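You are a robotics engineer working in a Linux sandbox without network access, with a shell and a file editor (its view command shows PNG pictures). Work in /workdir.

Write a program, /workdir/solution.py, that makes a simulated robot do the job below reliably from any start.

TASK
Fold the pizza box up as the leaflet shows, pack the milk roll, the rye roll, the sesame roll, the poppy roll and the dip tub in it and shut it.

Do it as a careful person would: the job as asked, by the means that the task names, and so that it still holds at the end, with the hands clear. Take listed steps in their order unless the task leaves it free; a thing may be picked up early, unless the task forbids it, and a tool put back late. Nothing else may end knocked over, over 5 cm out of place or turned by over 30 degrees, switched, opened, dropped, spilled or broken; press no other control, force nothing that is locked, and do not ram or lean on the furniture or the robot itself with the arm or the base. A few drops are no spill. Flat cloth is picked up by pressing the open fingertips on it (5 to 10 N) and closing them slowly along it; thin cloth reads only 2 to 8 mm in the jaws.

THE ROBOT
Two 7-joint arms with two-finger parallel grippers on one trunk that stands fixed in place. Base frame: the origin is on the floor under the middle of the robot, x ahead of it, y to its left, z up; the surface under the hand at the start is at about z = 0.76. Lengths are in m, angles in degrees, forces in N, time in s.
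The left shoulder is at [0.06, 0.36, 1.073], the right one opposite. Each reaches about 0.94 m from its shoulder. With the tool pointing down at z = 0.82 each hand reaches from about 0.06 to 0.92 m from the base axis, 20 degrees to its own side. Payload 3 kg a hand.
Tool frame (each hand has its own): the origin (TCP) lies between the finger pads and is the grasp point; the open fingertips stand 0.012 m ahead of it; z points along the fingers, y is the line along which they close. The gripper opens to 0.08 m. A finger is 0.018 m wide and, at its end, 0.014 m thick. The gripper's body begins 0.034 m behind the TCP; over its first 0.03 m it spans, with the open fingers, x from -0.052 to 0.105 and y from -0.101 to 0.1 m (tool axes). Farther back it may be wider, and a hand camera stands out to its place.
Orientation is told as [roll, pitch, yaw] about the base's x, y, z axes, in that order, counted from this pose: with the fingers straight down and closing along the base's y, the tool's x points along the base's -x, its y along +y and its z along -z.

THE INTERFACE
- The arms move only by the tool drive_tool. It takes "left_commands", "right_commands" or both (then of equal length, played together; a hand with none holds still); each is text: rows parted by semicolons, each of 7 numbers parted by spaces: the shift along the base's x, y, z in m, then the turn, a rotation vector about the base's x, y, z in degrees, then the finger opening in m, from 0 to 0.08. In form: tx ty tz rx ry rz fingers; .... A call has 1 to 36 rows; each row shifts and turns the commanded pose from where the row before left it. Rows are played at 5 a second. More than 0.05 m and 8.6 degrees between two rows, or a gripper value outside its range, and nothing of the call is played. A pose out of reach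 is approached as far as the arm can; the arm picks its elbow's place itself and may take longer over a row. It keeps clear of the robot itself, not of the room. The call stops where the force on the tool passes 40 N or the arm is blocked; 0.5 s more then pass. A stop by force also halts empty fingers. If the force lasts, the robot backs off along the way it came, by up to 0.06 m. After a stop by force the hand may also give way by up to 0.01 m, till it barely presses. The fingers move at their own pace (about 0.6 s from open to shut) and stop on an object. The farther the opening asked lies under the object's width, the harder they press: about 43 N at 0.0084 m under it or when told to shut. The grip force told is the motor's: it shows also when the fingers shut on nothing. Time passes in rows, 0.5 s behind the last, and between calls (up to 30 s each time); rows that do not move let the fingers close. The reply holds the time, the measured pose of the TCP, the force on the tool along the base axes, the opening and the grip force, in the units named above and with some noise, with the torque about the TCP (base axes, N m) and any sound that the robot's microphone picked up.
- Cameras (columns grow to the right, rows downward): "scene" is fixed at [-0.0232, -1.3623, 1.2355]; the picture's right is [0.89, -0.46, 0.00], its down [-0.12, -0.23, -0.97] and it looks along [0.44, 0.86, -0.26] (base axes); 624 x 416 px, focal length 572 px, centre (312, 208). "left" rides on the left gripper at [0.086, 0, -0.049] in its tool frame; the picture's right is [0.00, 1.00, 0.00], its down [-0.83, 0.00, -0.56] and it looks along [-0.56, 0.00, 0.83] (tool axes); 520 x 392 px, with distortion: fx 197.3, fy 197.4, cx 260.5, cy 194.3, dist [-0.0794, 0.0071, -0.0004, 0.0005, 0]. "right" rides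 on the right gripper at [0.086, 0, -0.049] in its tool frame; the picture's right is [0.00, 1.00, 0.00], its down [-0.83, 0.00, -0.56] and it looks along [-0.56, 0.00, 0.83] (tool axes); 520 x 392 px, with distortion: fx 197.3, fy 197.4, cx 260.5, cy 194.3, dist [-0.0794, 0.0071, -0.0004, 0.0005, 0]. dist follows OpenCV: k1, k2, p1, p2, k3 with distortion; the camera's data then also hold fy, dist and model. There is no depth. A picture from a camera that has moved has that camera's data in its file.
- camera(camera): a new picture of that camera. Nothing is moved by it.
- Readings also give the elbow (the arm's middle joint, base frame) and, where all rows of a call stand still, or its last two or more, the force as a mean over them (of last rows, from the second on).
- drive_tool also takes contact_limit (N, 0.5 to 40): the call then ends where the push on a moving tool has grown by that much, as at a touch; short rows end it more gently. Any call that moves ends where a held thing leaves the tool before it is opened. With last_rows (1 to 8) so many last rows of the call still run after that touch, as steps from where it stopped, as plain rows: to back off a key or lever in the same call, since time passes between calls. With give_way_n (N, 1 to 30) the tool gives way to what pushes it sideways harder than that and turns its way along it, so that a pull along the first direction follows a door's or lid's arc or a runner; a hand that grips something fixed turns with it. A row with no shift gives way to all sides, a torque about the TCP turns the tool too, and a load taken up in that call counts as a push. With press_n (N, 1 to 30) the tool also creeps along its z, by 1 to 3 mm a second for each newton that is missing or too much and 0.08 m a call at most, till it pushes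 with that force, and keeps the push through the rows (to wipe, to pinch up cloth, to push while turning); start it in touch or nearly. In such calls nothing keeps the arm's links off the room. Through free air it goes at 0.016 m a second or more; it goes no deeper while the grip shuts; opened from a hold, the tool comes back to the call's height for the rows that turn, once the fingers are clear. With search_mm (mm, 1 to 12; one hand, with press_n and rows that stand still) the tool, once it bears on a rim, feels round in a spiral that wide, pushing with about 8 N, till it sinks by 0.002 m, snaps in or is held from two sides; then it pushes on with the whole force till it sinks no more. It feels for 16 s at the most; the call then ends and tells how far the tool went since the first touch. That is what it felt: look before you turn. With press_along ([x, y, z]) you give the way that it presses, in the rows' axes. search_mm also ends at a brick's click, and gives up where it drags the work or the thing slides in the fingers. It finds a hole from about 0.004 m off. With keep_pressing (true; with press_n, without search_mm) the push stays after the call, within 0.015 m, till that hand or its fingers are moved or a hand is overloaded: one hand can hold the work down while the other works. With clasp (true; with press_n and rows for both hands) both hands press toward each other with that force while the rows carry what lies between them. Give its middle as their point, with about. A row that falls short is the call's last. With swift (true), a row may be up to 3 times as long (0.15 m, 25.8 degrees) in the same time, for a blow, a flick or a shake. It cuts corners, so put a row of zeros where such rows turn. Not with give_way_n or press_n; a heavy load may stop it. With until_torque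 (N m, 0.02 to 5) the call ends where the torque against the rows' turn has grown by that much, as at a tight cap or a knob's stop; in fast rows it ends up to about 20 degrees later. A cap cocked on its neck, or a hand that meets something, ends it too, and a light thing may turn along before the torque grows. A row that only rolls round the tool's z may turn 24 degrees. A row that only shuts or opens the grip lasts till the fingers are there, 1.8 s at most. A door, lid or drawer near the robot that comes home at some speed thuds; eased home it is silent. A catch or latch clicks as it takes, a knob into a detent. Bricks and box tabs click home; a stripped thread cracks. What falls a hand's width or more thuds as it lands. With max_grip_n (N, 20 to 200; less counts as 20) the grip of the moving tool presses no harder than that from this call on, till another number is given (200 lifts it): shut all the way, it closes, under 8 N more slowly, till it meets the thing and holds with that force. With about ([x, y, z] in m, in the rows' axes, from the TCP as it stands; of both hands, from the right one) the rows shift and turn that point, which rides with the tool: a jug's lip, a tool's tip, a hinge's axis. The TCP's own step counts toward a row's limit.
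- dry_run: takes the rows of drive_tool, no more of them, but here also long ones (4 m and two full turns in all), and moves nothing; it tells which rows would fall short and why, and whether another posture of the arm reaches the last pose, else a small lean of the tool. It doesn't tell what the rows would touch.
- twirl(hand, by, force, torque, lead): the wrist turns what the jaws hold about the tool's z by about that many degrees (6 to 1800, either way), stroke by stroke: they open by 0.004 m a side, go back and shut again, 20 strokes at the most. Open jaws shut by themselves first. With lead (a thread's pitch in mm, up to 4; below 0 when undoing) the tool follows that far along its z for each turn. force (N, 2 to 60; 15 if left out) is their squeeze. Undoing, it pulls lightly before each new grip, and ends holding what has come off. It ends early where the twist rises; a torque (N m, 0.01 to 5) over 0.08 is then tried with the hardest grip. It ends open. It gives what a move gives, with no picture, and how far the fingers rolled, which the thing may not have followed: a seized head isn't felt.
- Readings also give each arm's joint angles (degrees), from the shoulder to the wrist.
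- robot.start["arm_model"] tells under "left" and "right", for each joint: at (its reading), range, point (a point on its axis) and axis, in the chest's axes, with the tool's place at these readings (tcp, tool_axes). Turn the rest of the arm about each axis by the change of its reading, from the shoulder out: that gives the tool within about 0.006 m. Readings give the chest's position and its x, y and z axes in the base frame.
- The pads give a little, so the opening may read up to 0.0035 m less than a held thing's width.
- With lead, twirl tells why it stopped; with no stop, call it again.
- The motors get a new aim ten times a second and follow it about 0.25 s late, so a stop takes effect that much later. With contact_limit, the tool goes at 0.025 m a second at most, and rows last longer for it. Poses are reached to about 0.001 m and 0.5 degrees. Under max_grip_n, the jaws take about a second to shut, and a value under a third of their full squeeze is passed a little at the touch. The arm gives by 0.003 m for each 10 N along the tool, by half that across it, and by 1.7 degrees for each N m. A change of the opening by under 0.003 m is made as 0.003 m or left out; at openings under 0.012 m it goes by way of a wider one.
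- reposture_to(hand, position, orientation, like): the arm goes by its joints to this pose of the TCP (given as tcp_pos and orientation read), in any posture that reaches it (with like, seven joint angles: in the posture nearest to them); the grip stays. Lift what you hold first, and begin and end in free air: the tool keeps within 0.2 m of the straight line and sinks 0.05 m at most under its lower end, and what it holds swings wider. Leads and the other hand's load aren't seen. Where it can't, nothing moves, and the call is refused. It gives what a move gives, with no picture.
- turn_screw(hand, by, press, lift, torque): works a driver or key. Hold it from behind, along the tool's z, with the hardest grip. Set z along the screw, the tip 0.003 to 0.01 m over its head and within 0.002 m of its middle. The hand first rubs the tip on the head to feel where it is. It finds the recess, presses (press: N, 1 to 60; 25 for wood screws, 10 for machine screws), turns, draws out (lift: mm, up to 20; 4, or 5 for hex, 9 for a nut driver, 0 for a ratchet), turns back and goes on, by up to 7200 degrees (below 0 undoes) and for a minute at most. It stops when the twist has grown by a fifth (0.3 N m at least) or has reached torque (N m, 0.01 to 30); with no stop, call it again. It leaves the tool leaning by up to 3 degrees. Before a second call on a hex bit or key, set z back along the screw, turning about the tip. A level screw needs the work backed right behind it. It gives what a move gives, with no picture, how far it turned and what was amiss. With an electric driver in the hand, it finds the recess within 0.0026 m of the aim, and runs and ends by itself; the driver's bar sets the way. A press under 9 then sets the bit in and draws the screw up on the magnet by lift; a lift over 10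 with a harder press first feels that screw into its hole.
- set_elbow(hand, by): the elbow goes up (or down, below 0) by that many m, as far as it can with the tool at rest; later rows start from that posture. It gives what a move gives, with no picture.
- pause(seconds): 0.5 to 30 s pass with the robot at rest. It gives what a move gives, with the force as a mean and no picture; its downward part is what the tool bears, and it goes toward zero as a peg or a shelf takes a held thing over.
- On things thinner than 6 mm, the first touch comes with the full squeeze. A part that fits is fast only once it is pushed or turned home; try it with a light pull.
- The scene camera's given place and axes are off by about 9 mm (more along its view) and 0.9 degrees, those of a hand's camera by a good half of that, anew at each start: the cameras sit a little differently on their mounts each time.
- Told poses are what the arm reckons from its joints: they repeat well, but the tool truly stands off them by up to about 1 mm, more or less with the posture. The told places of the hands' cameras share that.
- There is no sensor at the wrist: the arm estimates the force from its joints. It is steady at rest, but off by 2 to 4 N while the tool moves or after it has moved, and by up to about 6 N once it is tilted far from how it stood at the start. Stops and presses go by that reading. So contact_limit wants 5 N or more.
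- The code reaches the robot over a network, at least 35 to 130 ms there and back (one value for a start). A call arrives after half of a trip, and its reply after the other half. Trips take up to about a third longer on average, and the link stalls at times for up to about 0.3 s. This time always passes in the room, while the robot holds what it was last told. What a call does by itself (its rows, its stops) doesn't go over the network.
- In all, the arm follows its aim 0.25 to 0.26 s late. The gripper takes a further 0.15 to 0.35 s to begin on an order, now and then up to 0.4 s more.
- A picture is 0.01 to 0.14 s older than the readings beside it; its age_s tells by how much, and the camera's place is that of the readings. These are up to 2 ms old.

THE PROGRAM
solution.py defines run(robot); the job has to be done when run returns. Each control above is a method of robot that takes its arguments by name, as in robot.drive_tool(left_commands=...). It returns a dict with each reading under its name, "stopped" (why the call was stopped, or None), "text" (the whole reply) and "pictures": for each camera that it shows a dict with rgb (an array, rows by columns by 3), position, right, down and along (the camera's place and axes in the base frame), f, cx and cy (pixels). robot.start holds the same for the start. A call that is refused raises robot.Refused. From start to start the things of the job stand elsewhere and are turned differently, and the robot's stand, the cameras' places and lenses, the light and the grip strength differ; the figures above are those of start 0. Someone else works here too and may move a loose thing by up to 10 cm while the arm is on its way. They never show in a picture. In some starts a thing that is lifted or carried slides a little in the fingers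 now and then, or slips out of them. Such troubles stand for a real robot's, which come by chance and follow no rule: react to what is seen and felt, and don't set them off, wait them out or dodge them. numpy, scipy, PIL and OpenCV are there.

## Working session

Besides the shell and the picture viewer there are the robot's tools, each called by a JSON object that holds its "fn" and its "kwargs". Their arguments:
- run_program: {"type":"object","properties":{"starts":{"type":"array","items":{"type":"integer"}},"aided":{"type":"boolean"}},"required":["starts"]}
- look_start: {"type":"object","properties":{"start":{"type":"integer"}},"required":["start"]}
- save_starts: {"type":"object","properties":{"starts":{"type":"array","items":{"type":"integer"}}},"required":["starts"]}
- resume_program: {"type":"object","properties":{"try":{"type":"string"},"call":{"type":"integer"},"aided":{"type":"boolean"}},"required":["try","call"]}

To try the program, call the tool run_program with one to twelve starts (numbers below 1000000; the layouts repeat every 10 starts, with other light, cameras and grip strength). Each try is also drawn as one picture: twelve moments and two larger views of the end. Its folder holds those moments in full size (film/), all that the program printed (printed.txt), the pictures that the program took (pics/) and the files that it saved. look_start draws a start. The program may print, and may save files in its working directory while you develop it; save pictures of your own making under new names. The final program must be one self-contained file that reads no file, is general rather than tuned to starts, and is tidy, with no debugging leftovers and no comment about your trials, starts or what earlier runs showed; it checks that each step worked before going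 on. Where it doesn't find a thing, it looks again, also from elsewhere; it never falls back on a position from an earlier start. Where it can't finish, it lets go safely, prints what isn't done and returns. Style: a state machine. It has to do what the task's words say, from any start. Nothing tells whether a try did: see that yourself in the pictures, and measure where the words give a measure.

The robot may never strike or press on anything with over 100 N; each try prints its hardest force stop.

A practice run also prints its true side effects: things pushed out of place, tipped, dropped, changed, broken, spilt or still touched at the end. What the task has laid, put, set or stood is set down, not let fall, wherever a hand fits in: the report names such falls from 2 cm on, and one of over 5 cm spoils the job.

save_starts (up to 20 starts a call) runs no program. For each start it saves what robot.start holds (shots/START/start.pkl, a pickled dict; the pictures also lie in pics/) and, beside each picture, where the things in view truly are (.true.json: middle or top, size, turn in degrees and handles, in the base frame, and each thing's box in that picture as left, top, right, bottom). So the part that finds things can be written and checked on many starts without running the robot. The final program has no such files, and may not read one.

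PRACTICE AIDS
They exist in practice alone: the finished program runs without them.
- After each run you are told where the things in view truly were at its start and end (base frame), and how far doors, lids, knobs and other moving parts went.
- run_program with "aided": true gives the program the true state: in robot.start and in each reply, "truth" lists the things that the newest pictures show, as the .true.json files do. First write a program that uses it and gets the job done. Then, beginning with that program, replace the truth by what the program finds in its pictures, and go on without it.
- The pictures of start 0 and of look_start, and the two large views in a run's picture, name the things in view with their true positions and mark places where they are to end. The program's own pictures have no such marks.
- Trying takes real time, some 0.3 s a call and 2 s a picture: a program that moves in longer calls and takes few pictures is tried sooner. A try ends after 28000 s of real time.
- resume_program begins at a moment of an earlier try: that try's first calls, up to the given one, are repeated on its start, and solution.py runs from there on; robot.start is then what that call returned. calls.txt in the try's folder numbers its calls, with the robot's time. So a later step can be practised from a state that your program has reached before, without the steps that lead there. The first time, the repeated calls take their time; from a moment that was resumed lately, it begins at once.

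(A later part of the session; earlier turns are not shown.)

View /workdir/tmp/v.png

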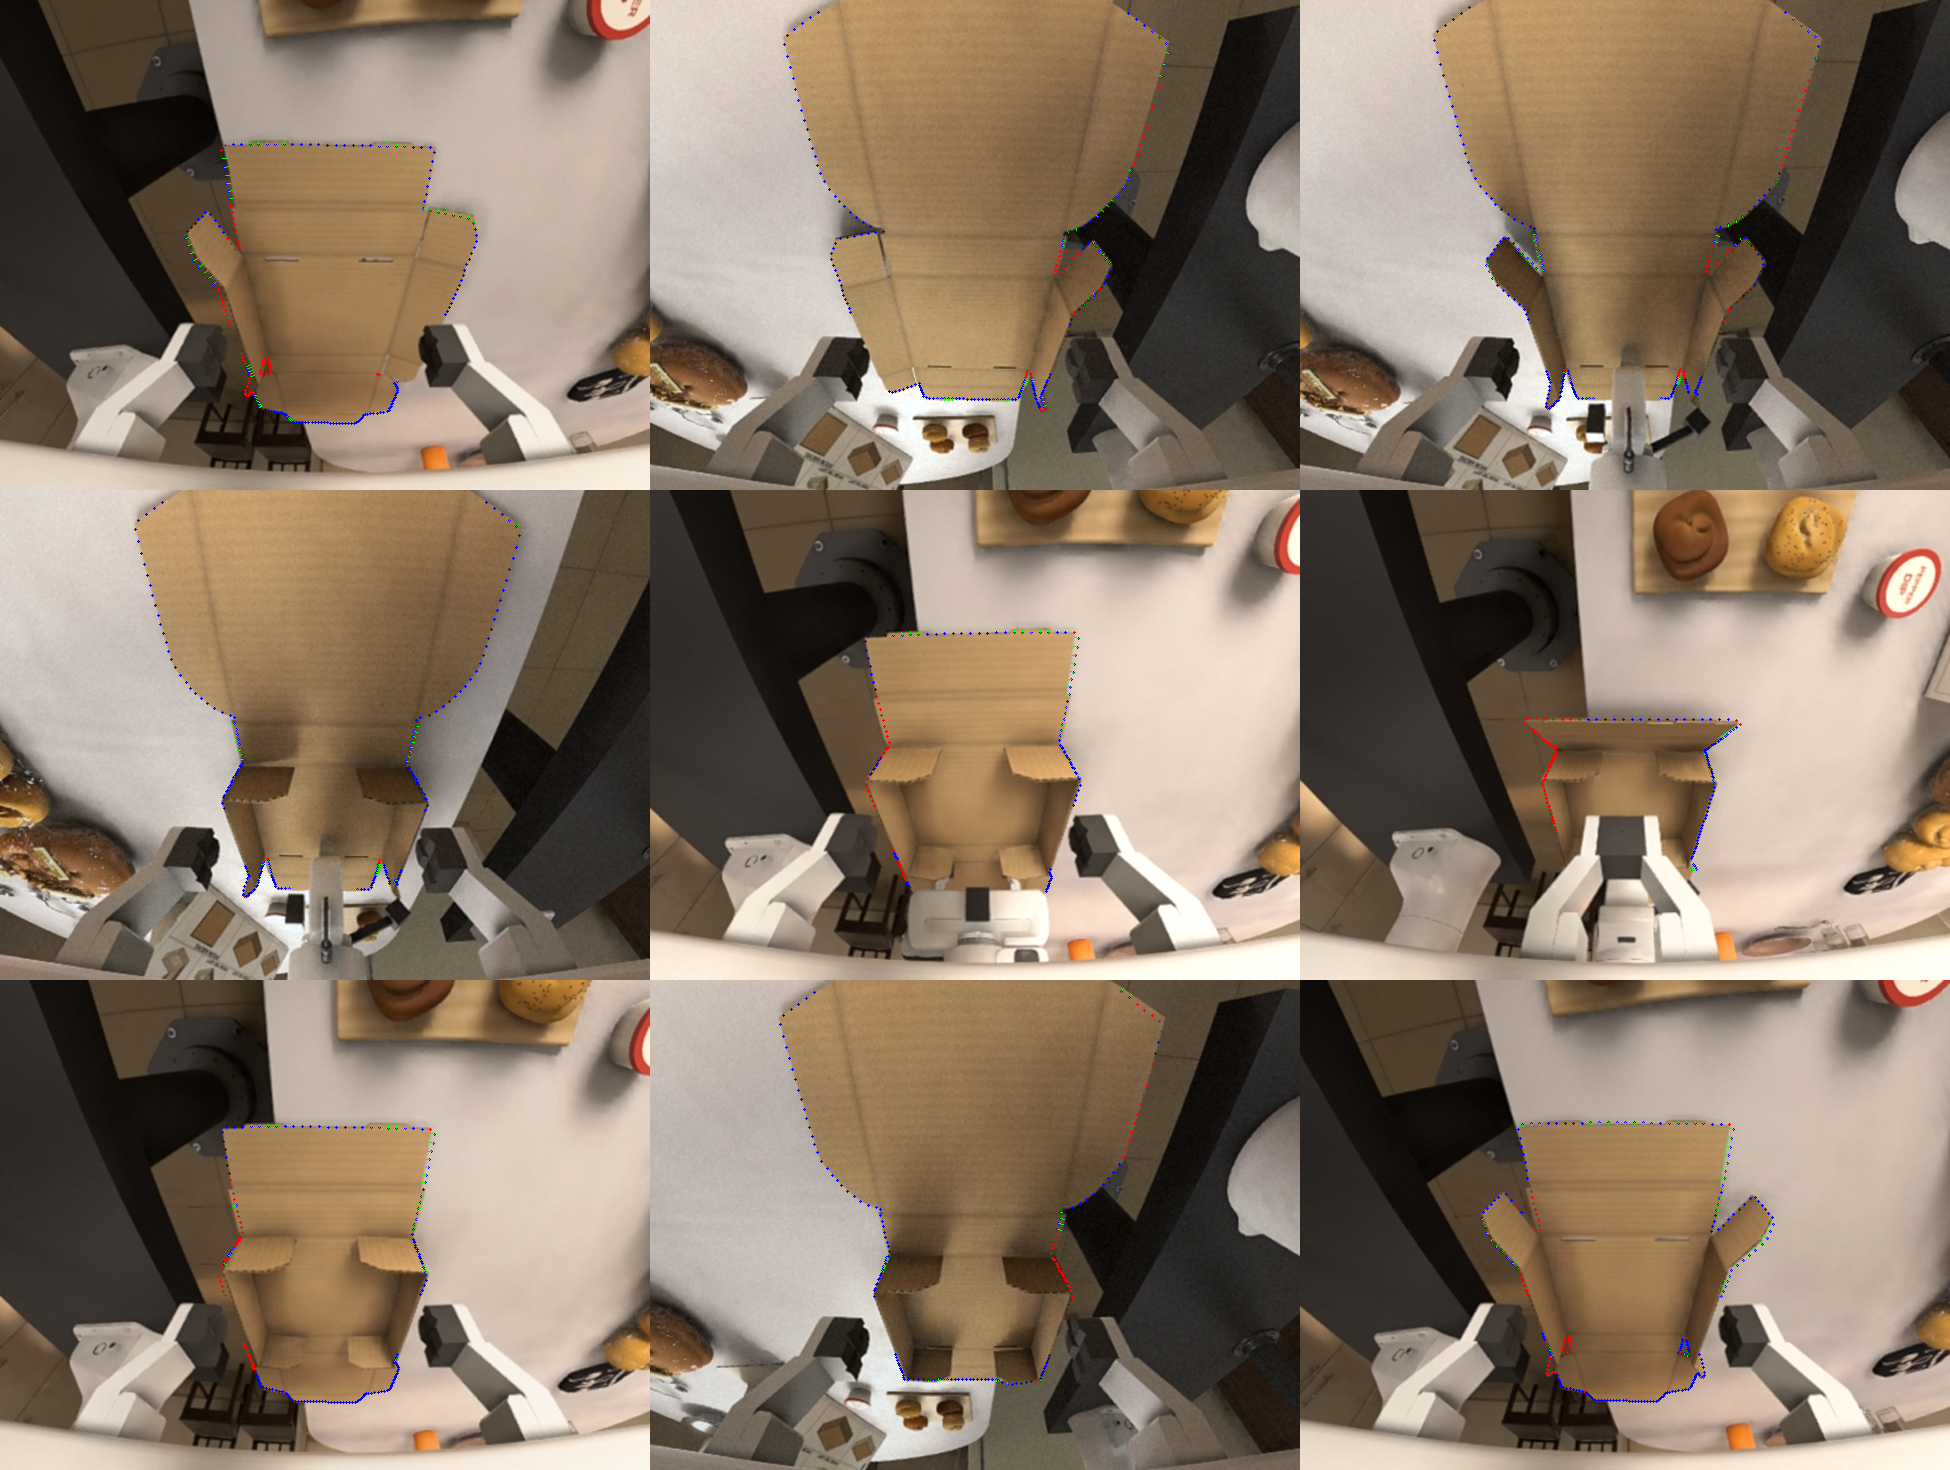

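```bash
cd /workdir; ls; wc -l fin/*.py dev/*.py; cat fin/a_geom.py fin/b_box.py
```

```text
cat.py
dev
fin
mk.py
mk.sh
pics
runs
shots
show.sh
solution.py
start0
tmp
   113 fin/a_geom.py
   105 fin/b_box.py
   248 fin/c_see.py
   111 fin/d_arms.py
   314 fin/e_job.py
    21 dev/dry.py
     5 dev/dry_stubs.py
    22 dev/e1.py
    13 dev/e2.py
    32 dev/e3.py
    24 dev/e4.py
    27 dev/e5.py
    29 dev/e6.py
    33 dev/e7.py
    31 dev/e8.py
    61 dev/fake.py
    69 dev/harness.py
    78 dev/kin.py
    84 dev/lib0.py
   117 dev/lib1.py
    55 dev/model.py
     8 dev/r1.py
     4 dev/r2.py
    63 dev/steps1.py
    44 dev/steps2.py
    72 dev/steps3.py
    63 dev/steps4.py
    14 dev/tl.py
  1860 total
"""Folds the pizza box, packs four rolls and the dip tub in it and shuts it."""
import re
from collections import Counter

import cv2
import numpy as np
from scipy.optimize import least_squares
from scipy.spatial.transform import Rotation

LEFT, RIGHT = 'left', 'right'
HANDS = (LEFT, RIGHT)
TABLE_Z = 0.76
SHOULDER = (0.06, 0.36)
TIP = 0.012
TOOL_DOWN = np.diag([-1.0, 1.0, -1.0])


class Failed(Exception):
    """A step cannot be finished."""


# ---------------------------------------------------------------- geometry

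def vec(*a):
    return np.array(a, float)


def sin(degrees):
    return np.sin(np.radians(degrees))


def cos(degrees):
    return np.cos(np.radians(degrees))


def unit(a):
    return a / np.maximum(np.linalg.norm(a, axis=-1, keepdims=True), 1e-12)


def turn(axis, degrees):
    return Rotation.from_rotvec(np.radians(degrees) * unit(vec(*axis))).as_matrix()


def wrap(degrees, near=0.0):
    return (degrees - near + 180) % 360 - 180 + near


class Pose:
    """A hand: its TCP, its lean from upright, its yaw (not wrapped) and its opening."""

    def __init__(self, p, lean, yaw, width):
        self.p, self.lean, self.yaw, self.width = vec(*p), lean, yaw, width
        self.axes = lean @ turn((0, 0, 1), yaw) @ TOOL_DOWN

    @staticmethod
    def from_axes(p, axes, near, width):
        back = -axes[:, 2]
        hinge = np.cross((0, 0, 1), back)
        lean = turn(hinge, np.degrees(np.arctan2(np.linalg.norm(hinge), back[2])))
        flat = lean.T @ axes @ TOOL_DOWN
        return Pose(p, lean, wrap(np.degrees(np.arctan2(flat[1, 0], flat[0, 0])), near), width)

    def moved(self, shift):
        return Pose(self.p + shift, self.lean, self.yaw, self.width)

    def raised(self, dz):
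        return self.moved(vec(0, 0, dz))

    def opened(self, width):
        return Pose(self.p, self.lean, self.yaw, width)

    def rows_to(self, other, step, swing):
        lean = np.degrees(Rotation.from_matrix(other.lean @ self.lean.T).magnitude())
        rows = max(np.linalg.norm(other.p - self.p) / step, (abs(other.yaw - self.yaw) + lean) / swing)
        return max(1, int(np.ceil(rows - 1e-6)))

    def toward(self, other, share):
        swing = Rotation.from_matrix(other.lean @ self.lean.T).as_rotvec()
        return Pose(self.p + share * (other.p - self.p), Rotation.from_rotvec(share * swing).as_matrix() @ self.lean,
                    self.yaw + share * (other.yaw - self.yaw), other.width)


class Frame:
    """A frame on the table. In the box's frame +y is the front and +x the side far from the robot at first."""

    def __init__(self, x, y, angle):
        self.x, self.y, self.angle = x, y, angle
        self.origin, self.axes = vec(x, y, TABLE_Z), turn((0, 0, 1), angle)

    def world(self, points):
        return self.origin + np.asarray(points, float) @ self.axes.T

    def local(self, points):
        return (np.asarray(points, float) - self.origin) @ self.axes

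    def way(self, *direction):
        return self.axes @ vec(*direction)

    def toward(self, other, share):
        return Frame(*((1 - share) * vec(self.x, self.y, self.angle) + share * vec(other.x, other.y, other.angle)))

    def turned(self, angle, about):
        pivot = self.world(about)
        return Frame(*(pivot + turn((0, 0, 1), angle) @ (self.origin - pivot))[:2], self.angle + angle)

    def pose(self, at, yaw, lean_x=0.0, lean_y=0.0, width=0.0, on=(0, 0, 0)):
        """The point `on` (tool axes, from between the fingertips) lies at `at`; the wrist leans toward +x and +y."""
        lean = self.axes @ turn((1, 0, 0), -lean_y) @ turn((0, 1, 0), lean_x) @ self.axes.T
        pose = Pose(self.world(at), lean, self.angle + yaw, width)
        return pose.moved(-pose.axes @ (vec(*on) + vec(0, 0, TIP)))


BASE = Frame(0.0, 0.0, 0.0)


# ---------------------------------------------------------------- the box

CARD = 0.003
HALF_X, HALF_Y, WALL = 0.0915, 0.0965, 0.053
NEAR, FAR = -1, 1
FRONT, BACK = 1, -1


def both_ways(*half):
    return list(half) + [(u, -v) for u, v in half[::-1]]


def cut_blank():
    """Panel: parent, hinge point and direction away from the hinge (in the parent), outline (away from, along the hinge)."""
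    cut = {'base': (None, None, None, both_ways((-HALF_Y, HALF_X), (HALF_Y, HALF_X))),
           'front wall': ('base', (HALF_Y, 0), (1, 0), both_ways((0, 0.089), (WALL, 0.089))),
           'wall top': ('front wall', (WALL, 0), (1, 0), both_ways((0, 0.089), (0.007, 0.089))),
           'inner wall': ('wall top', (0.007, 0), (1, 0), both_ways((0, 0.089), (0.051, 0.0868))),
           'back wall': ('base', (-HALF_Y, 0), (-1, 0), both_ways((0, 0.089), (WALL, 0.089))),
           'lid': ('back wall', (WALL, 0), (1, 0), both_ways((0, 0.088), (0.184, 0.088))),
           'flap': ('lid', (0.184, 0), (1, 0), both_ways((0, 0.0843), (0.046, 0.072)))}
    ear = ((0, 0.002), (0.0585, 0.002), (0.0585, 0.0415), (0.042, 0.0515), (0, 0.0515))
    wing = ((0, 0.0052), (0.015, 0.0115), (0.03, 0.0275), (0.039, 0.0432), (0.045, 0.058), (0.045, 0.158), (0, 0.178))
    for side in (NEAR, FAR):
        cut['side', side] = ('base', (0, side * HALF_X), (0, side), both_ways((0, 0.093), (WALL, 0.093)))
        cut['wing', side] = ('lid', (0, -side * 0.088), (0, -side), [(u, side * v) for u, v in wing])
        for end in (FRONT, BACK):
            way = -side * end
            cut['ear', side, end] = (('side', side), (0, way * 0.093), (0, way), [(u, -way * v) for u, v in ear])
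    return cut


CUT = cut_blank()


class Panel:
    """A panel in the box's frame: u leads away from its hinge, v along it, n is its inner face's normal."""

    def __init__(self, origin, u, v, n, outline):
        self.origin, self.u, self.v, self.n, self.outline = origin, u, v, n, np.array(outline, float)

    def at(self, u, v=0.0, n=0.0):
        return self.origin + np.multiply.outer(u, self.u) + np.multiply.outer(v, self.v) + n * self.n

    def covers(self, points):
        u, v = (points - self.origin) @ self.u, (points - self.origin) @ self.v
        corners = self.outline
        edges = np.roll(corners, -1, 0) - corners
        sides = edges[:, 0] * (v[:, None] - corners[:, 1]) - edges[:, 1] * (u[:, None] - corners[:, 0])
        return (sides >= 0).all(1) | (sides <= 0).all(1)

    def crosses(self, eye, points):
        """Whether the rays from the eye through the points meet the panel."""
        rays = points - eye
        reach = (self.origin - eye) @ self.n / (rays @ self.n + 1e-12)
        return (reach > 0) & self.covers(eye + reach[:, None] * rays)


def fold(angles):
    """All panels, with the creases at these angles."""
    panels = {'base': Panel(vec(0, 0, CARD / 2), vec(0, 1, 0), vec(1, 0, 0), vec(0, 0, 1), CUT['base'][3])}
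    for name, (parent, hinge, away, outline) in CUT.items():
        if parent:
            p, c, s = panels[parent], cos(angles.get(name, 0.0)), sin(angles.get(name, 0.0))
            u, v = away[0] * p.u + away[1] * p.v, away[0] * p.v - away[1] * p.u
            panels[name] = Panel(p.at(*hinge), c * u + s * p.n, v, c * p.n - s * u, outline)
    return panels


def edge_samples(outline, spacing=0.007):
    """Rows of u, v and the outward direction, all round an outline."""
    corners, rows = np.array(outline, float), []
    for a, b in zip(corners, np.roll(corners, -1, 0)):
        count = max(1, round(np.linalg.norm(b - a) / spacing))
        out = unit(vec(b[1] - a[1], a[0] - b[0]))
        out *= np.sign(out @ (a - corners.mean(0)))
        rows += [(*(a + (b - a) * (i + 0.5) / count), *out) for i in range(count)]
    return np.array(rows)


EDGES = {name: edge_samples(cut[3]) for name, cut in CUT.items()}
EDGE_OWNERS = np.concatenate([[i] * len(rows) for i, rows in enumerate(EDGES.values())])


def edge_points(panels):
    return np.vstack([panels[name].at(rows[:, 0], rows[:, 1]) for name, rows in EDGES.items()])


def finger_points(width=0.0, fingers=(-1, 1)):
    """Points on the fingers' surface, in tool axes from between the fingertips."""
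    ring = ((-1, 0), (0, 0), (1, 0), (-1, 0.5), (1, 0.5), (-1, 1), (-0.5, 1), (0, 1), (0.5, 1), (1, 1))
    return np.array([(a * np.interp(d, (0, 0.046), (0.009, 0.0105)),
                      finger * (width / 2 + b * np.interp(d, (0, 0.036), (0.014, 0.0264))), -d)
                     for d in np.linspace(0, 0.046, 47) for finger in fingers for a, b in ring])


def against(frame, panel, at, yaw, lean_x=0.0, lean_y=0.0, gap=0.0, width=0.0, fingers=(-1, 1), way=None):
    """Fingertips at `at`, moved along `way` (else outward) till the fingers just touch the panel's outer face."""
    way = -panel.n if way is None else vec(*way)
    points = at + finger_points(width, fingers) @ BASE.pose(at, yaw, lean_x, lean_y).axes.T
    depth = ((points - panel.origin) @ panel.n + CARD / 2) / -(way @ panel.n)
    over = panel.covers(points + depth[:, None] * way)
    return frame.pose(at + ((depth[over] if over.any() else depth).max() + gap) * way, yaw, lean_x, lean_y, width)
```

```bash
cd /workdir; cat fin/c_see.py
```

```text
# ---------------------------------------------------------------- seeing

def robot_spheres(readings):
    """Spheres (x, y, z, radius) that cover both hands and forearms."""
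    spheres = []
    for hand in HANDS:
        tcp, half = vec(*readings[hand + '_tcp_pos']), readings[hand + '_gripper_width'] / 2
        axes = Rotation.from_euler('xyz', readings[hand + '_orientation'], degrees=True).as_matrix() @ TOOL_DOWN
        parts = [((0, y, -0.062), 0.036) for y in np.linspace(-0.085, 0.085, 9)]
        parts += [((0, side * (half + y), z), r) for side in (-1, 1)
                  for y, z, r in ((0.006, 0.004, 0.017), (0.009, -0.01, 0.018), (0.013, -0.026, 0.021))]
        parts += [((0, 0, z), 0.055) for z in (-0.11, -0.15, -0.2)] + [((0.088, 0, -0.062), 0.03)]
        spheres += [(*(tcp + axes @ at), radius) for at, radius in parts]
        wrist, elbow = tcp - 0.21 * axes[:, 2], vec(*readings[hand + '_elbow'])
        spheres += [(*(wrist + share * (elbow - wrist)), 0.085) for share in np.linspace(0.15, 1, 7)]
    return np.array(spheres)


def tints(rgb):
    """Warmth (red over blue), redness (red over green) and lightness, as logarithms."""
    red, green, blue = np.moveaxis(np.log(rgb), -1, 0)
    return np.stack([red - blue, red - green, red], -1)


class View:
    """A hand camera's picture, with the table's colour as white. `mount` corrects the camera's told place."""

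    def __init__(self, hand, picture, spheres, mount):
        self.hand, self.picture, self.mount = hand, picture, mount
        self.told = np.array([picture['right'], picture['down'], picture['along']], float)
        self.rgb = picture['rgb'].astype(np.float32) + 4
        self.spheres = spheres[np.linalg.norm(spheres[:, :3] - picture['position'], axis=1) > spheres[:, 3] + 0.01]
        top = self.rgb[:len(self.rgb) * 2 // 3].reshape(-1, 3)
        self.rgb /= np.median(top[top[:, 2] >= np.percentile(top[:, 2], 88)], 0)

    def eye(self, mount=None):
        mount = self.mount if mount is None else mount
        return self.picture['position'] + mount[:3] @ self.told, Rotation.from_rotvec(mount[3:]).as_matrix().T @ self.told

    def project(self, points, mount=None):
        place, axes = self.eye(mount)
        seen, lens = (points - place) @ axes.T, self.picture
        x, y = (seen[..., i] / np.maximum(seen[..., 2], 1e-3) for i in (0, 1))
        k1, k2, p1, p2, k3 = lens.get('dist', (0, 0, 0, 0, 0))
        r2 = np.minimum(x * x + y * y, 4.0)
        gain = 1 + r2 * (k1 + r2 * (k2 + r2 * k3))
        x, y = (x * gain + 2 * p1 * x * y + p2 * (r2 + 2 * x * x) * (r2 < 4),
                y * gain + 2 * p2 * x * y + p1 * (r2 + 2 * y * y) * (r2 < 4))
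        return np.stack([lens['f'] * x + lens['cx'], lens.get('fy', lens['f']) * y + lens['cy']], -1)

    def shows(self, points, margin=6):
        """Whether the points lie in the picture and are not hidden by the robot."""
        place, axes = self.eye()
        pixels, (rows, columns) = self.project(points), self.rgb.shape[:2]
        inside = (pixels > margin).all(-1) & (pixels < vec(columns, rows) - margin).all(-1)
        rays, centres = unit(points - place), self.spheres[:, :3] - place
        along = rays @ centres.T
        hidden = (along > 0) & ((centres ** 2).sum(1) - along ** 2 < self.spheres[:, 3] ** 2)
        return inside & (rays @ axes[2] > 0.4) & ~hidden.any(-1)

    @staticmethod
    def sample(image, pixels):
        flat = pixels.reshape(-1, pixels.shape[-2], 2).astype(np.float32)
        values = cv2.remap(image, flat[..., 0], flat[..., 1], cv2.INTER_LINEAR, borderMode=cv2.BORDER_REPLICATE)
        return values.reshape(pixels.shape[:-1] + image.shape[2:])


def silhouette(view, frame, angles):
    """The edge samples that outline the box in a view: their numbers, places and outward directions (box frame)."""
    panels, eye = fold(angles), frame.local(view.eye()[0])
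    points = edge_points(panels)
    flat = np.vstack([np.outer(rows[:, 2], panels[name].u) + np.outer(rows[:, 3], panels[name].v)
                      for name, rows in EDGES.items()])
    normals = np.array([panels[name].n for name in EDGES])[EDGE_OWNERS]
    out = unit(np.cross(points - eye, np.cross(flat, normals)))
    out *= np.where((out * flat).sum(1) < 0, -1, 1)[:, None]
    lips = out * (CARD / 2 * np.abs((out * normals).sum(1)))[:, None]
    free = view.shows(frame.world(points))
    for step in (0.0008, 0.005):
        for panel in panels.values():
            free &= ~panel.crosses(eye, points + lips + step * out)
    return np.flatnonzero(free), lips[free], out[free], points[free]


def find_edges(view, frame, angles, reach):
    """Where card meets table near the box's outline: sample numbers, lips, pixels, normals, and which were found."""
    numbers, lips, out, points = silhouette(view, frame, angles)
    if not len(numbers):
        return numbers, lips, np.zeros((0, 2)), np.zeros((0, 2)), np.zeros(0, bool)
    along = np.cross(out, unit(points - frame.local(view.eye()[0])))
    pixels = view.project(frame.world(points + lips))
    tangents = unit(view.project(frame.world(points + lips + 0.001 * along)) - pixels)
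    normals = tangents[:, ::-1] * (1, -1)
    normals *= np.sign(((view.project(frame.world(points + lips + 0.001 * out)) - pixels) * normals).sum(1))[:, None]
    steps = np.arange(-reach - 3, reach + 3.1, 0.5)
    line = pixels[:, None] + steps[:, None] * normals[:, None]
    rgb = np.mean([view.sample(view.rgb, line + side * tangents[:, None]) for side in (-1.2, 0, 1.2)], 0)
    card = rgb[..., 0] - rgb[..., 2]
    inner = sum(card[:, i:i - 12] for i in range(4)) / 4
    outer = sum(card[:, i:len(steps) - 12 + i] for i in range(9, 13)) / 4
    drop = np.where((outer < 0.55 * inner) & (tints(rgb)[:, 2:-10, 0] > 0.3), inner - outer, 0)
    best, each = np.argmax(drop * (1 - 0.3 * np.abs(steps[6:-6]) / reach), 1), np.arange(len(numbers))
    high, low = inner[each, best], outer[each, best]
    window = card[each[:, None], best[:, None] + np.arange(13)]
    share = np.clip((window - low[:, None]) / np.maximum(high - low, 0.01)[:, None], 0, 1)
    offset = steps[best] + 0.5 * (share.sum(1) - 0.5)
    return numbers, lips, pixels + offset[:, None] * normals, normals, drop[each, best] > 0.08


def fit_box(views, frame, angles, creases=(), calibrate=(), reaches=(9, 5, 3)):
    """Fits the box's place and these creases (and the cameras' mounts) to the outline in the views."""
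    mounts = {view.hand: view.mount for view in views if view.hand in calibrate}
    prior = np.concatenate([[frame.x, frame.y, frame.angle], [angles.get(name, 0.0) for name in creases], *mounts.values()])
    spread = np.concatenate([[0.02, 0.02, 8], [15] * len(creases), *[[0.005] * 3 + [0.01] * 3] * len(mounts)])

    def unpack(z):
        values = prior + spread * z
        return (Frame(*values[:3]), {**angles, **dict(zip(creases, values[3:]))},
                dict(zip(mounts, values[3 + len(creases):].reshape(-1, 6))))

    def misfit(z):
        place, bends, trial = unpack(z)
        points = edge_points(fold(bends))
        errors = [((view.project(place.world(points[numbers] + lips), trial.get(view.hand)) - pixels) * normals).sum(1)[found]
                  for view, (numbers, lips, pixels, normals, found) in zip(views, edges)]
        return np.concatenate([*errors, z])

    z = np.zeros(len(prior))
    for reach in reaches:
        edges = [find_edges(view, *unpack(z)[:2], reach) for view in views]
        z = least_squares(misfit, z, loss='cauchy', f_scale=reach / 5, max_nfev=20).x
        for hand, mount in unpack(z)[2].items():
            mounts[hand][:] = mount
    return unpack(z)[:2]


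def agreement(views, frame, angles, names=None):
    """How many outline samples (of these panels) the views confirm, and how many they could."""
    wanted = [i for i, name in enumerate(EDGES) if names is None or name in names]
    confirmed = total = 0
    for view in views:
        numbers, lips, pixels, normals, found = find_edges(view, frame, angles, 3)
        expected = view.project(frame.world(edge_points(fold(angles))[numbers] + lips))
        mine = np.isin(EDGE_OWNERS[numbers], wanted)
        confirmed += int((found & mine & (np.linalg.norm(pixels - expected, axis=1) < 1.6)).sum())
        total += int(mine.sum())
    return confirmed, total


def search_box(views, frame, angles, shift, swing):
    """The place within `shift` and `swing` of a frame where the box's outline parts card from table best."""
    grid = np.arange(-shift, shift + 1e-6, 0.012)
    places = np.stack(np.meshgrid(frame.x + grid, frame.y + grid, [TABLE_Z]), -1).reshape(-1, 1, 3).astype(np.float32)
    turns = frame.angle + np.arange(-swing, swing + 1e-6, 4.0)
    scores = np.zeros((len(turns), len(places)))
    for view in views:
        bright = view.rgb[..., 0] > 0.45 * np.percentile(view.rgb[..., 0], 80)
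        warm = tints(view.rgb)[..., 0] > 0.3
        colour = cv2.GaussianBlur(bright * np.where(warm, 1, -1).astype(np.float32), (0, 0), 2)
        colour[[0, -1]], colour[:, [0, -1]] = 0, 0
        if any(angles.values()):
            _, _, out, points = silhouette(view, frame, angles)
        else:
            points, out = flat_outline()
        keep = slice(0, None, max(1, len(points) // 60))
        for i, angle in enumerate(turns if len(points) else ()):
            inner, outer = (view.sample(colour, view.project(places + (points + step * out)[keep] @ turn((0, 0, 1), angle).T))
                            for step in (-0.012, 0.012))
            scores[i] += np.minimum(inner, -outer).sum(1)
    i, k = np.unravel_index(scores.argmax(), scores.shape)
    return Frame(float(places[k, 0, 0]), float(places[k, 0, 1]), wrap(turns[i]))


def flat_outline():
    panels = fold({})
    points = edge_points(panels)
    out = np.vstack([np.outer(rows[:, 2], panels[name].u) + np.outer(rows[:, 3], panels[name].v) for name, rows in EDGES.items()])
    free = ~np.any([panel.covers(points + 0.012 * out) for panel in panels.values()], 0)
    return points[free], out[free]


def find_table_edge(views, box):
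    """The x of the table's near edge: the step from dark floor to bright top."""
    xs, found = np.arange(0.2, box.x, 0.001), []
    for view in views:
        for y in box.y + np.arange(-0.35, 0.2, 0.02):
            points = np.column_stack([xs, np.full((len(xs), 2), (y, TABLE_Z))])
            blue, shown = view.sample(view.rgb, view.project(points))[:, 2], view.shows(points)
            rise = (blue[12:] - blue[:-12]) * (blue[12:] > 2.2 * blue[:-12]) * shown[12:] * shown[:-12]
            i = rise.argmax()
            if rise[i] > 0.35:
                found.append(xs[i + np.argmax(blue[i:] > blue[i] + rise[i] / 2)])
    if len(found) < 10 or np.median(np.abs(found - np.median(found))) > 0.005:
        raise Failed("the table's edge is not seen")
    return float(np.median(found))


TUB = 'dip tub'
ROLLS = {'milk roll': (0.65, 0.18, -0.18), 'rye roll': (0.96, 0.41, -0.78),
         'sesame roll': (1.03, 0.36, -0.31), 'poppy roll': (0.93, 0.26, -0.24)}
GOODS = (*ROLLS, TUB)
PIXEL = 0.002


def plan_of(view, low, high, height):
    """The view as a plan of the level at a height: its points, their tints, and which of them are shown."""
    points = np.stack(np.meshgrid(*(np.arange(a, b, PIXEL) for a, b in zip(low, high)), TABLE_Z + height), -1)[:, :, 0]
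    return points, tints(view.sample(view.rgb, view.project(points))).astype(np.float32), view.shows(points, 2)


def around(image, radius, count=16):
    """For each pixel, the image's values on a circle round it."""
    shifts = [np.float32([[1, 0, radius / PIXEL * cos(a)], [0, 1, radius / PIXEL * sin(a)]]) for a in np.arange(count) * 360 / count]
    return np.array([cv2.warpAffine(image, shift, image.shape[1::-1], borderMode=cv2.BORDER_REPLICATE) for shift in shifts])


def find_goods(view, low, high):
    """The goods that a view shows between two corners: their places by name."""
    found = {}
    points, tint, shown = plan_of(view, low, high, 0.026)
    whole = around(shown.astype(np.float32), 0.028).min(0) > 0.9
    red = cv2.GaussianBlur(tint[..., 1], (0, 0), 0.7)
    ring = np.percentile(around(red, 0.024) - around(red, 0.016), 25, 0) * whole * (cv2.blur(tint[..., 0], (13, 13)) < 0.35)
    if ring.max() > 0.08:
        found[TUB] = points.reshape(-1, 3)[ring.argmax(), :2]
    points, tint, shown = plan_of(view, low, high, 0.022)
    warm = cv2.GaussianBlur(tint[..., 0], (0, 0), 1.5)
    body = np.mean([around(cv2.blur(tint, (3, 3)), radius).mean(0) for radius in (0.008, 0.014, 0.019)], 0)
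    rise = np.percentile(np.percentile(around(warm, 0.018), 25, 0) - around(warm, 0.036), 25, 0) * whole
    scale = card_warmth(tint[..., 0][shown]) / 0.5
    misfits = np.array([np.linalg.norm((body - vec(*colour) * (scale, scale, 1)) / (0.1, 0.04, 0.2), axis=-1) for colour in ROLLS.values()])
    peaks = (rise >= cv2.dilate(rise, np.ones((15, 15)))) & (rise > 0.04 * scale)
    for i, name in enumerate(ROLLS):
        merit = peaks * (misfits.argmin(0) == i) * (misfits[i] < 3) * rise
        if merit.any():
            found[name] = points.reshape(-1, 3)[merit.argmax(), :2]
            DEBUG.append((name, merit.max(), misfits[i].ravel()[merit.argmax()], np.sort(merit.ravel())[-2]))
    DEBUG.append((TUB, ring.max(), 0, 0))
    return found


def card_warmth(warmth):
    card = warmth[(warmth > 0.33) & (warmth < 0.65)]
    return float(np.median(card)) if len(card) > 500 else 0.5

DEBUG = []
```

```bash
cd /workdir; cat fin/d_arms.py; cat mk.py; cat dev/harness.py
```

```text
# ---------------------------------------------------------------- moving

class Stopped(Failed):
    """A move was cut short."""


class Arms:
    """Both arms, driven through absolute poses. `aim` follows the robot's commanded poses."""

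    def __init__(self, robot):
        self.robot, self.reply, self.clicks = robot, robot.start, 0
        self.aim, self.holds = {hand: BASE.pose((0, 0, 0), 0, width=0.08) for hand in HANDS}, set()
        self.sync(*HANDS)

    def read(self, hand, name):
        return np.array(self.reply[f'{hand}_{name}'])

    def measured(self, hand):
        axes = Rotation.from_euler('xyz', self.read(hand, 'orientation'), degrees=True).as_matrix() @ TOOL_DOWN
        return Pose.from_axes(self.read(hand, 'tcp_pos'), axes, self.aim[hand].yaw, self.aim[hand].width)

    def sync(self, *hands):
        self.aim.update({hand: self.measured(hand) for hand in hands})

    def move(self, waypoints, step=0.04, swing=8.0):
        """Plays straight legs through the waypoints, each a dict of poses by hand."""
        hands = [hand for hand in HANDS if any(hand in waypoint for waypoint in waypoints)]
        path, here = [], self.aim
        for waypoint in waypoints:
            there = {**here, **waypoint}
            rows = max(here[hand].rows_to(there[hand], step, swing) for hand in hands)
            path += [{hand: here[hand].toward(there[hand], (i + 1) / rows) for hand in hands} for i in range(rows)]
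            here = there
        for first in range(0, len(path), 36):
            played = self.play(hands, path[first:first + 36])
            if self.reply['stopped']:
                return self.move(path[min(first + played, len(path) - 1):], step, swing)

    def play(self, hands, path):
        """One call. It may end early where a pinched thing leaves the fingers; any other stop raises."""
        commands = {}
        for hand in hands:
            poses = [self.aim[hand]] + [row[hand] for row in path]
            rows = [(*(b.p - a.p), *Rotation.from_matrix(b.axes @ a.axes.T).as_rotvec(degrees=True), b.width)
                    for a, b in zip(poses, poses[1:])]
            commands[hand + '_commands'] = '; '.join(' '.join(f'{value:.5f}' for value in row) for row in rows)
        self.reply = self.robot.drive_tool(**commands)
        self.clicks += 'click' in self.reply['text']
        stop = self.reply['stopped'] or ('out of reach' if 'out of reach' in self.reply['text'] else '')
        row = re.search(r'row (\d+)', stop)
        played = min(int(row[1]), len(path)) if row else len(path)
        self.aim.update(path[played - 1])
        if 'left the tool' in stop:
            self.sync(*hands)
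        elif stop:
            self.sync(*(HANDS if 'passed its limit' in stop else hands))
            raise Stopped(stop.split(';')[0])
        return played

    def go(self, hand, *poses, **pace):
        self.move([{hand: pose} for pose in poses], **pace)

    def wait(self, hand, width):
        """Stands still while the fingers go to this opening."""
        self.go(hand, *[self.aim[hand].opened(width)] * 4)

    def above(self, hand, height):
        return self.aim[hand].raised(max(0.0, TABLE_Z + height - self.aim[hand].p[2]))

    def over(self, hand, pose, height=0.12):
        """Rises to a height, crosses over and comes straight down to the pose."""
        self.release(hand)
        self.go(hand, self.above(hand, height), pose.raised(max(0.0, TABLE_Z + height - pose.p[2])), pose)

    def repose(self, hand, pose, like=None):
        """Goes by the joints, to the posture nearest to `like` or else to the plain one with the elbow up."""
        if like is None:
            side = 1 if hand == LEFT else -1
            bearing = -side * np.degrees(np.arctan2(pose.p[1] - side * SHOULDER[1], pose.p[0] - SHOULDER[0]))
            like = (bearing - 15, 20, 15, 130, 0, 40, bearing + side * pose.yaw)
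        orientation = Rotation.from_matrix(pose.axes @ TOOL_DOWN).as_euler('xyz', degrees=True)
        self.reply = self.robot.reposture_to(hand=hand, position=pose.p.tolist(), orientation=orientation.tolist(),
                                             like=[float(angle) for angle in like])
        self.aim[hand] = pose.opened(self.aim[hand].width)
        self.sync(hand)
        if self.reply['stopped']:
            raise Stopped(self.reply['stopped'].split(';')[0])

    def press(self, hand, force, way=(0, 0, -1), limit=0.012):
        """Creeps on till the hand pushes with about this force; the push stays."""
        for _ in range(8):
            missing = force + self.read(hand, 'contact_force') @ way
            if missing < 2 or limit <= 0:
                break
            depth = min(missing / 3500, 0.005)
            self.go(hand, self.aim[hand].moved(depth * np.asarray(way)), step=0.003)
            limit -= depth

    def hold(self, hand, pose):
        """Pins the card to the table with the open fingertips."""
        self.over(hand, pose.opened(0.08).raised(0.012))
        self.holds.add(hand)
        self.go(hand, pose.opened(0.08).raised(-0.003), step=0.004)
        self.press(hand, 24)

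    def release(self, hand):
        if hand in self.holds:
            self.holds.remove(hand)
            self.go(hand, self.aim[hand].raised(0.028), step=0.01)
"""mk.py [final] [RESUME=run@call] [STOP=state] [CHEAT=1] [SAVE=1] [VERBOSE=0] [RETRY=1]"""
import sys, glob, base64, subprocess
src = ''.join(open(f).read() for f in sorted(glob.glob('/workdir/fin/*.py')))
if 'final' not in sys.argv:
    o = dict(RESUME='', STOP='', CHEAT='0', SAVE='1', VERBOSE='1', RETRY='0'); o.update(a.split('=') for a in sys.argv[1:]); call = 0; blob = ''
    if o['RESUME']:
        run, call = o['RESUME'].split('@'); call = int(call)
        f = glob.glob('/workdir/runs/%s*/**/state%03d.pkl' % (run, call), recursive=True)[0]; blob = base64.b64encode(open(f, 'rb').read()).decode(); print('resume', f)
    src += '\n\nRESUME = %r\nCALL0 = %d\nSTOP = %r\n' % (blob, call, o['STOP']) + ''.join('%s = %s\n' % (k, o[k]) for k in ('CHEAT', 'SAVE', 'VERBOSE', 'RETRY')) + open('/workdir/dev/harness.py').read()
open('/workdir/solution.py', 'w').write(src)
subprocess.run([sys.executable, '-c', 'import solution'], cwd='/workdir')


# ================================================================ development harness
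import pickle, base64, time, traceback
TRUE_NAMES = {'right side': ('side', NEAR), 'left side': ('side', FAR), 'right lid wing': ('wing', NEAR), 'left lid wing': ('wing', FAR), 'lid flap': 'flap',
              'right front ear': ('ear', NEAR, FRONT), 'right back ear': ('ear', NEAR, BACK), 'left front ear': ('ear', FAR, FRONT), 'left back ear': ('ear', FAR, BACK)}
PIV = {'right side': (-.0915, 0), 'left side': (.0915, 0), 'front wall': (0, .0965), 'back wall': (0, -.0965)}
def short(k):
    return ''.join(w[0] for w in k.split()) if isinstance(k, str) and ' ' in k else k if isinstance(k, str) else k[0][0] + 'nf'[k[1] > 0] + ('BF'[k[2] > 0] if len(k) > 2 else '')
def true_box(T):
    T = {k.replace('pizza box ', ''): t for k, t in T.items()}
    bends = {TRUE_NAMES.get(k, k): t['now'] for k, t in T.items() if 'now' in t}
    t = T.get('pizza box')
    if not t: return None, bends
    th = wrap(t['yaw'] - 180)
    A = np.array([(0, 0)] + [PIV[k] for k in PIV if k in T], float); B = np.array([t['centre'][:2]] + [T[k]['pivot'][:2] for k in PIV if k in T]); a, c = A - A.mean(0), B - B.mean(0)
    if len(A) > 2: th = 0.4 * th + 0.6 * np.degrees(np.arctan2((a[:, 0] * c[:, 1] - a[:, 1] * c[:, 0]).sum(), (a * c).sum()))
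    return Frame(*(B.mean(0) - turn((0, 0, 1), th)[:2, :2] @ A.mean(0)), th), bends
class Spy:
    def __init__(s, robot): s.r, s.T, s.n, s.start, s.Refused = robot, {}, CALL0, robot.start, robot.Refused; s.peak = 0
    def __getattr__(s, name):
        def call(**kw):
            r = getattr(s.r, name)(**kw); s.n += 1
            if name == 'camera': s.T.update({t['name']: t for t in r.get('truth', [])})
            else: s.T = {}
            if r.get('stopped'): print('   !', s.n, r['stopped'][:110])
            for l in r['text'].split('\n'):
                if 'out of reach' in l: print('   !', s.n, l[:200])
                if l.startswith('heard') and 'click' not in l: print('   ~', s.n, l[:80])
            return r
        return call
class Dev(Job):
    def view(self, hand):
        v = Job.view(self, hand)
        if SAVE and hand == LEFT and self.state in ('survey', 'pack', 'fetch', 'stow', 'take_stock'):
            pickle.dump({'view': (v.hand, v.picture, v.spheres, v.mount.copy()), 'true': {k: t for k, t in self.robot.T.items() if k in GOODS}, 'box': self.box and vars(self.box), 'edge': self.edge, 'state': self.state}, open('goods%03d.pkl' % self.robot.n, 'wb'))
        return v
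    def locate(self, views, creases=(), calibrate=()):
        before = (self.box, dict(self.bends)); error = None
        try: Job.locate(self, views, creases, calibrate)
        except Failed as e: error = e
        F, bends = true_box(self.robot.T)
        if SAVE: pickle.dump({'views': [(v.hand, v.picture, v.spheres, v.mount.copy()) for v in views], 'before': (vars(before[0]), before[1]), 'creases': list(creases), 'true': F and vars(F), 'bends': bends, 'state': self.state}, open('look%03d.pkl' % self.robot.n, 'wb'))
        if F:
            e = F.local(self.box.origin) * 1000
            if VERBOSE or max(abs(e[0]), abs(e[1])) > 2: print('   look %d (%.3f %.3f %.1f) err %.1f %.1f %.1f |' % (self.robot.n, F.x, F.y, F.angle, e[0], e[1], self.box.angle - F.angle), ' '.join('%s %.0f/%s' % (short(k), self.bends.get(k, 0), '%.0f' % bends[k] if k in bends else '?') for k in creases))
            if CHEAT and not calibrate: self.box = F; self.bends.update(bends); error = None
        elif VERBOSE: print('   look %d (%.3f %.3f %.1f) |' % (self.robot.n, self.box.x, self.box.y, self.box.angle), ' '.join('%s %.0f' % (short(k), self.bends.get(k, 0)) for k in creases))
        if error: raise error
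    def step(self, state):
        self.state = state.__name__
        pickle.dump({'state': self.state, 'job': {k: v for k, v in vars(self).items() if k not in ('robot', 'arms', 'box')}, 'box': self.box and (self.box.x, self.box.y, self.box.angle),
                     'aim': {h: (p.p, p.lean, p.yaw, p.width) for h, p in self.arms.aim.items()}, 'holds': self.arms.holds, 'reply': {k: v for k, v in self.arms.reply.items() if k not in ('pictures', 'truth')}}, open('state%03d.pkl' % self.robot.n, 'wb'))
        print('@%d %s t%.0f' % (self.robot.n, self.state, self.arms.reply['time_s']))
        if self.state == STOP: return None
        try: return state()
        except Failed as e:
            print('   FAILED', e)
            if not RETRY: return None
            raise
def run(robot):
    spy = Spy(robot)
    if RESUME:
        S = pickle.loads(base64.b64decode(RESUME)); spy.start = S['reply']; job = Dev(spy); vars(job).update(S['job']); job.box = S['box'] and Frame(*S['box'])
        job.arms.aim = {h: Pose(*p) for h, p in S['aim'].items()}; job.arms.holds = S['holds']; state = getattr(job, S['state'])
    else: job = Dev(spy); state = job.survey
    if hasattr(job, 'work'): return job.work(state)
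    n = 0
    while state and n < 40: state = job.step(state); n += 1
```

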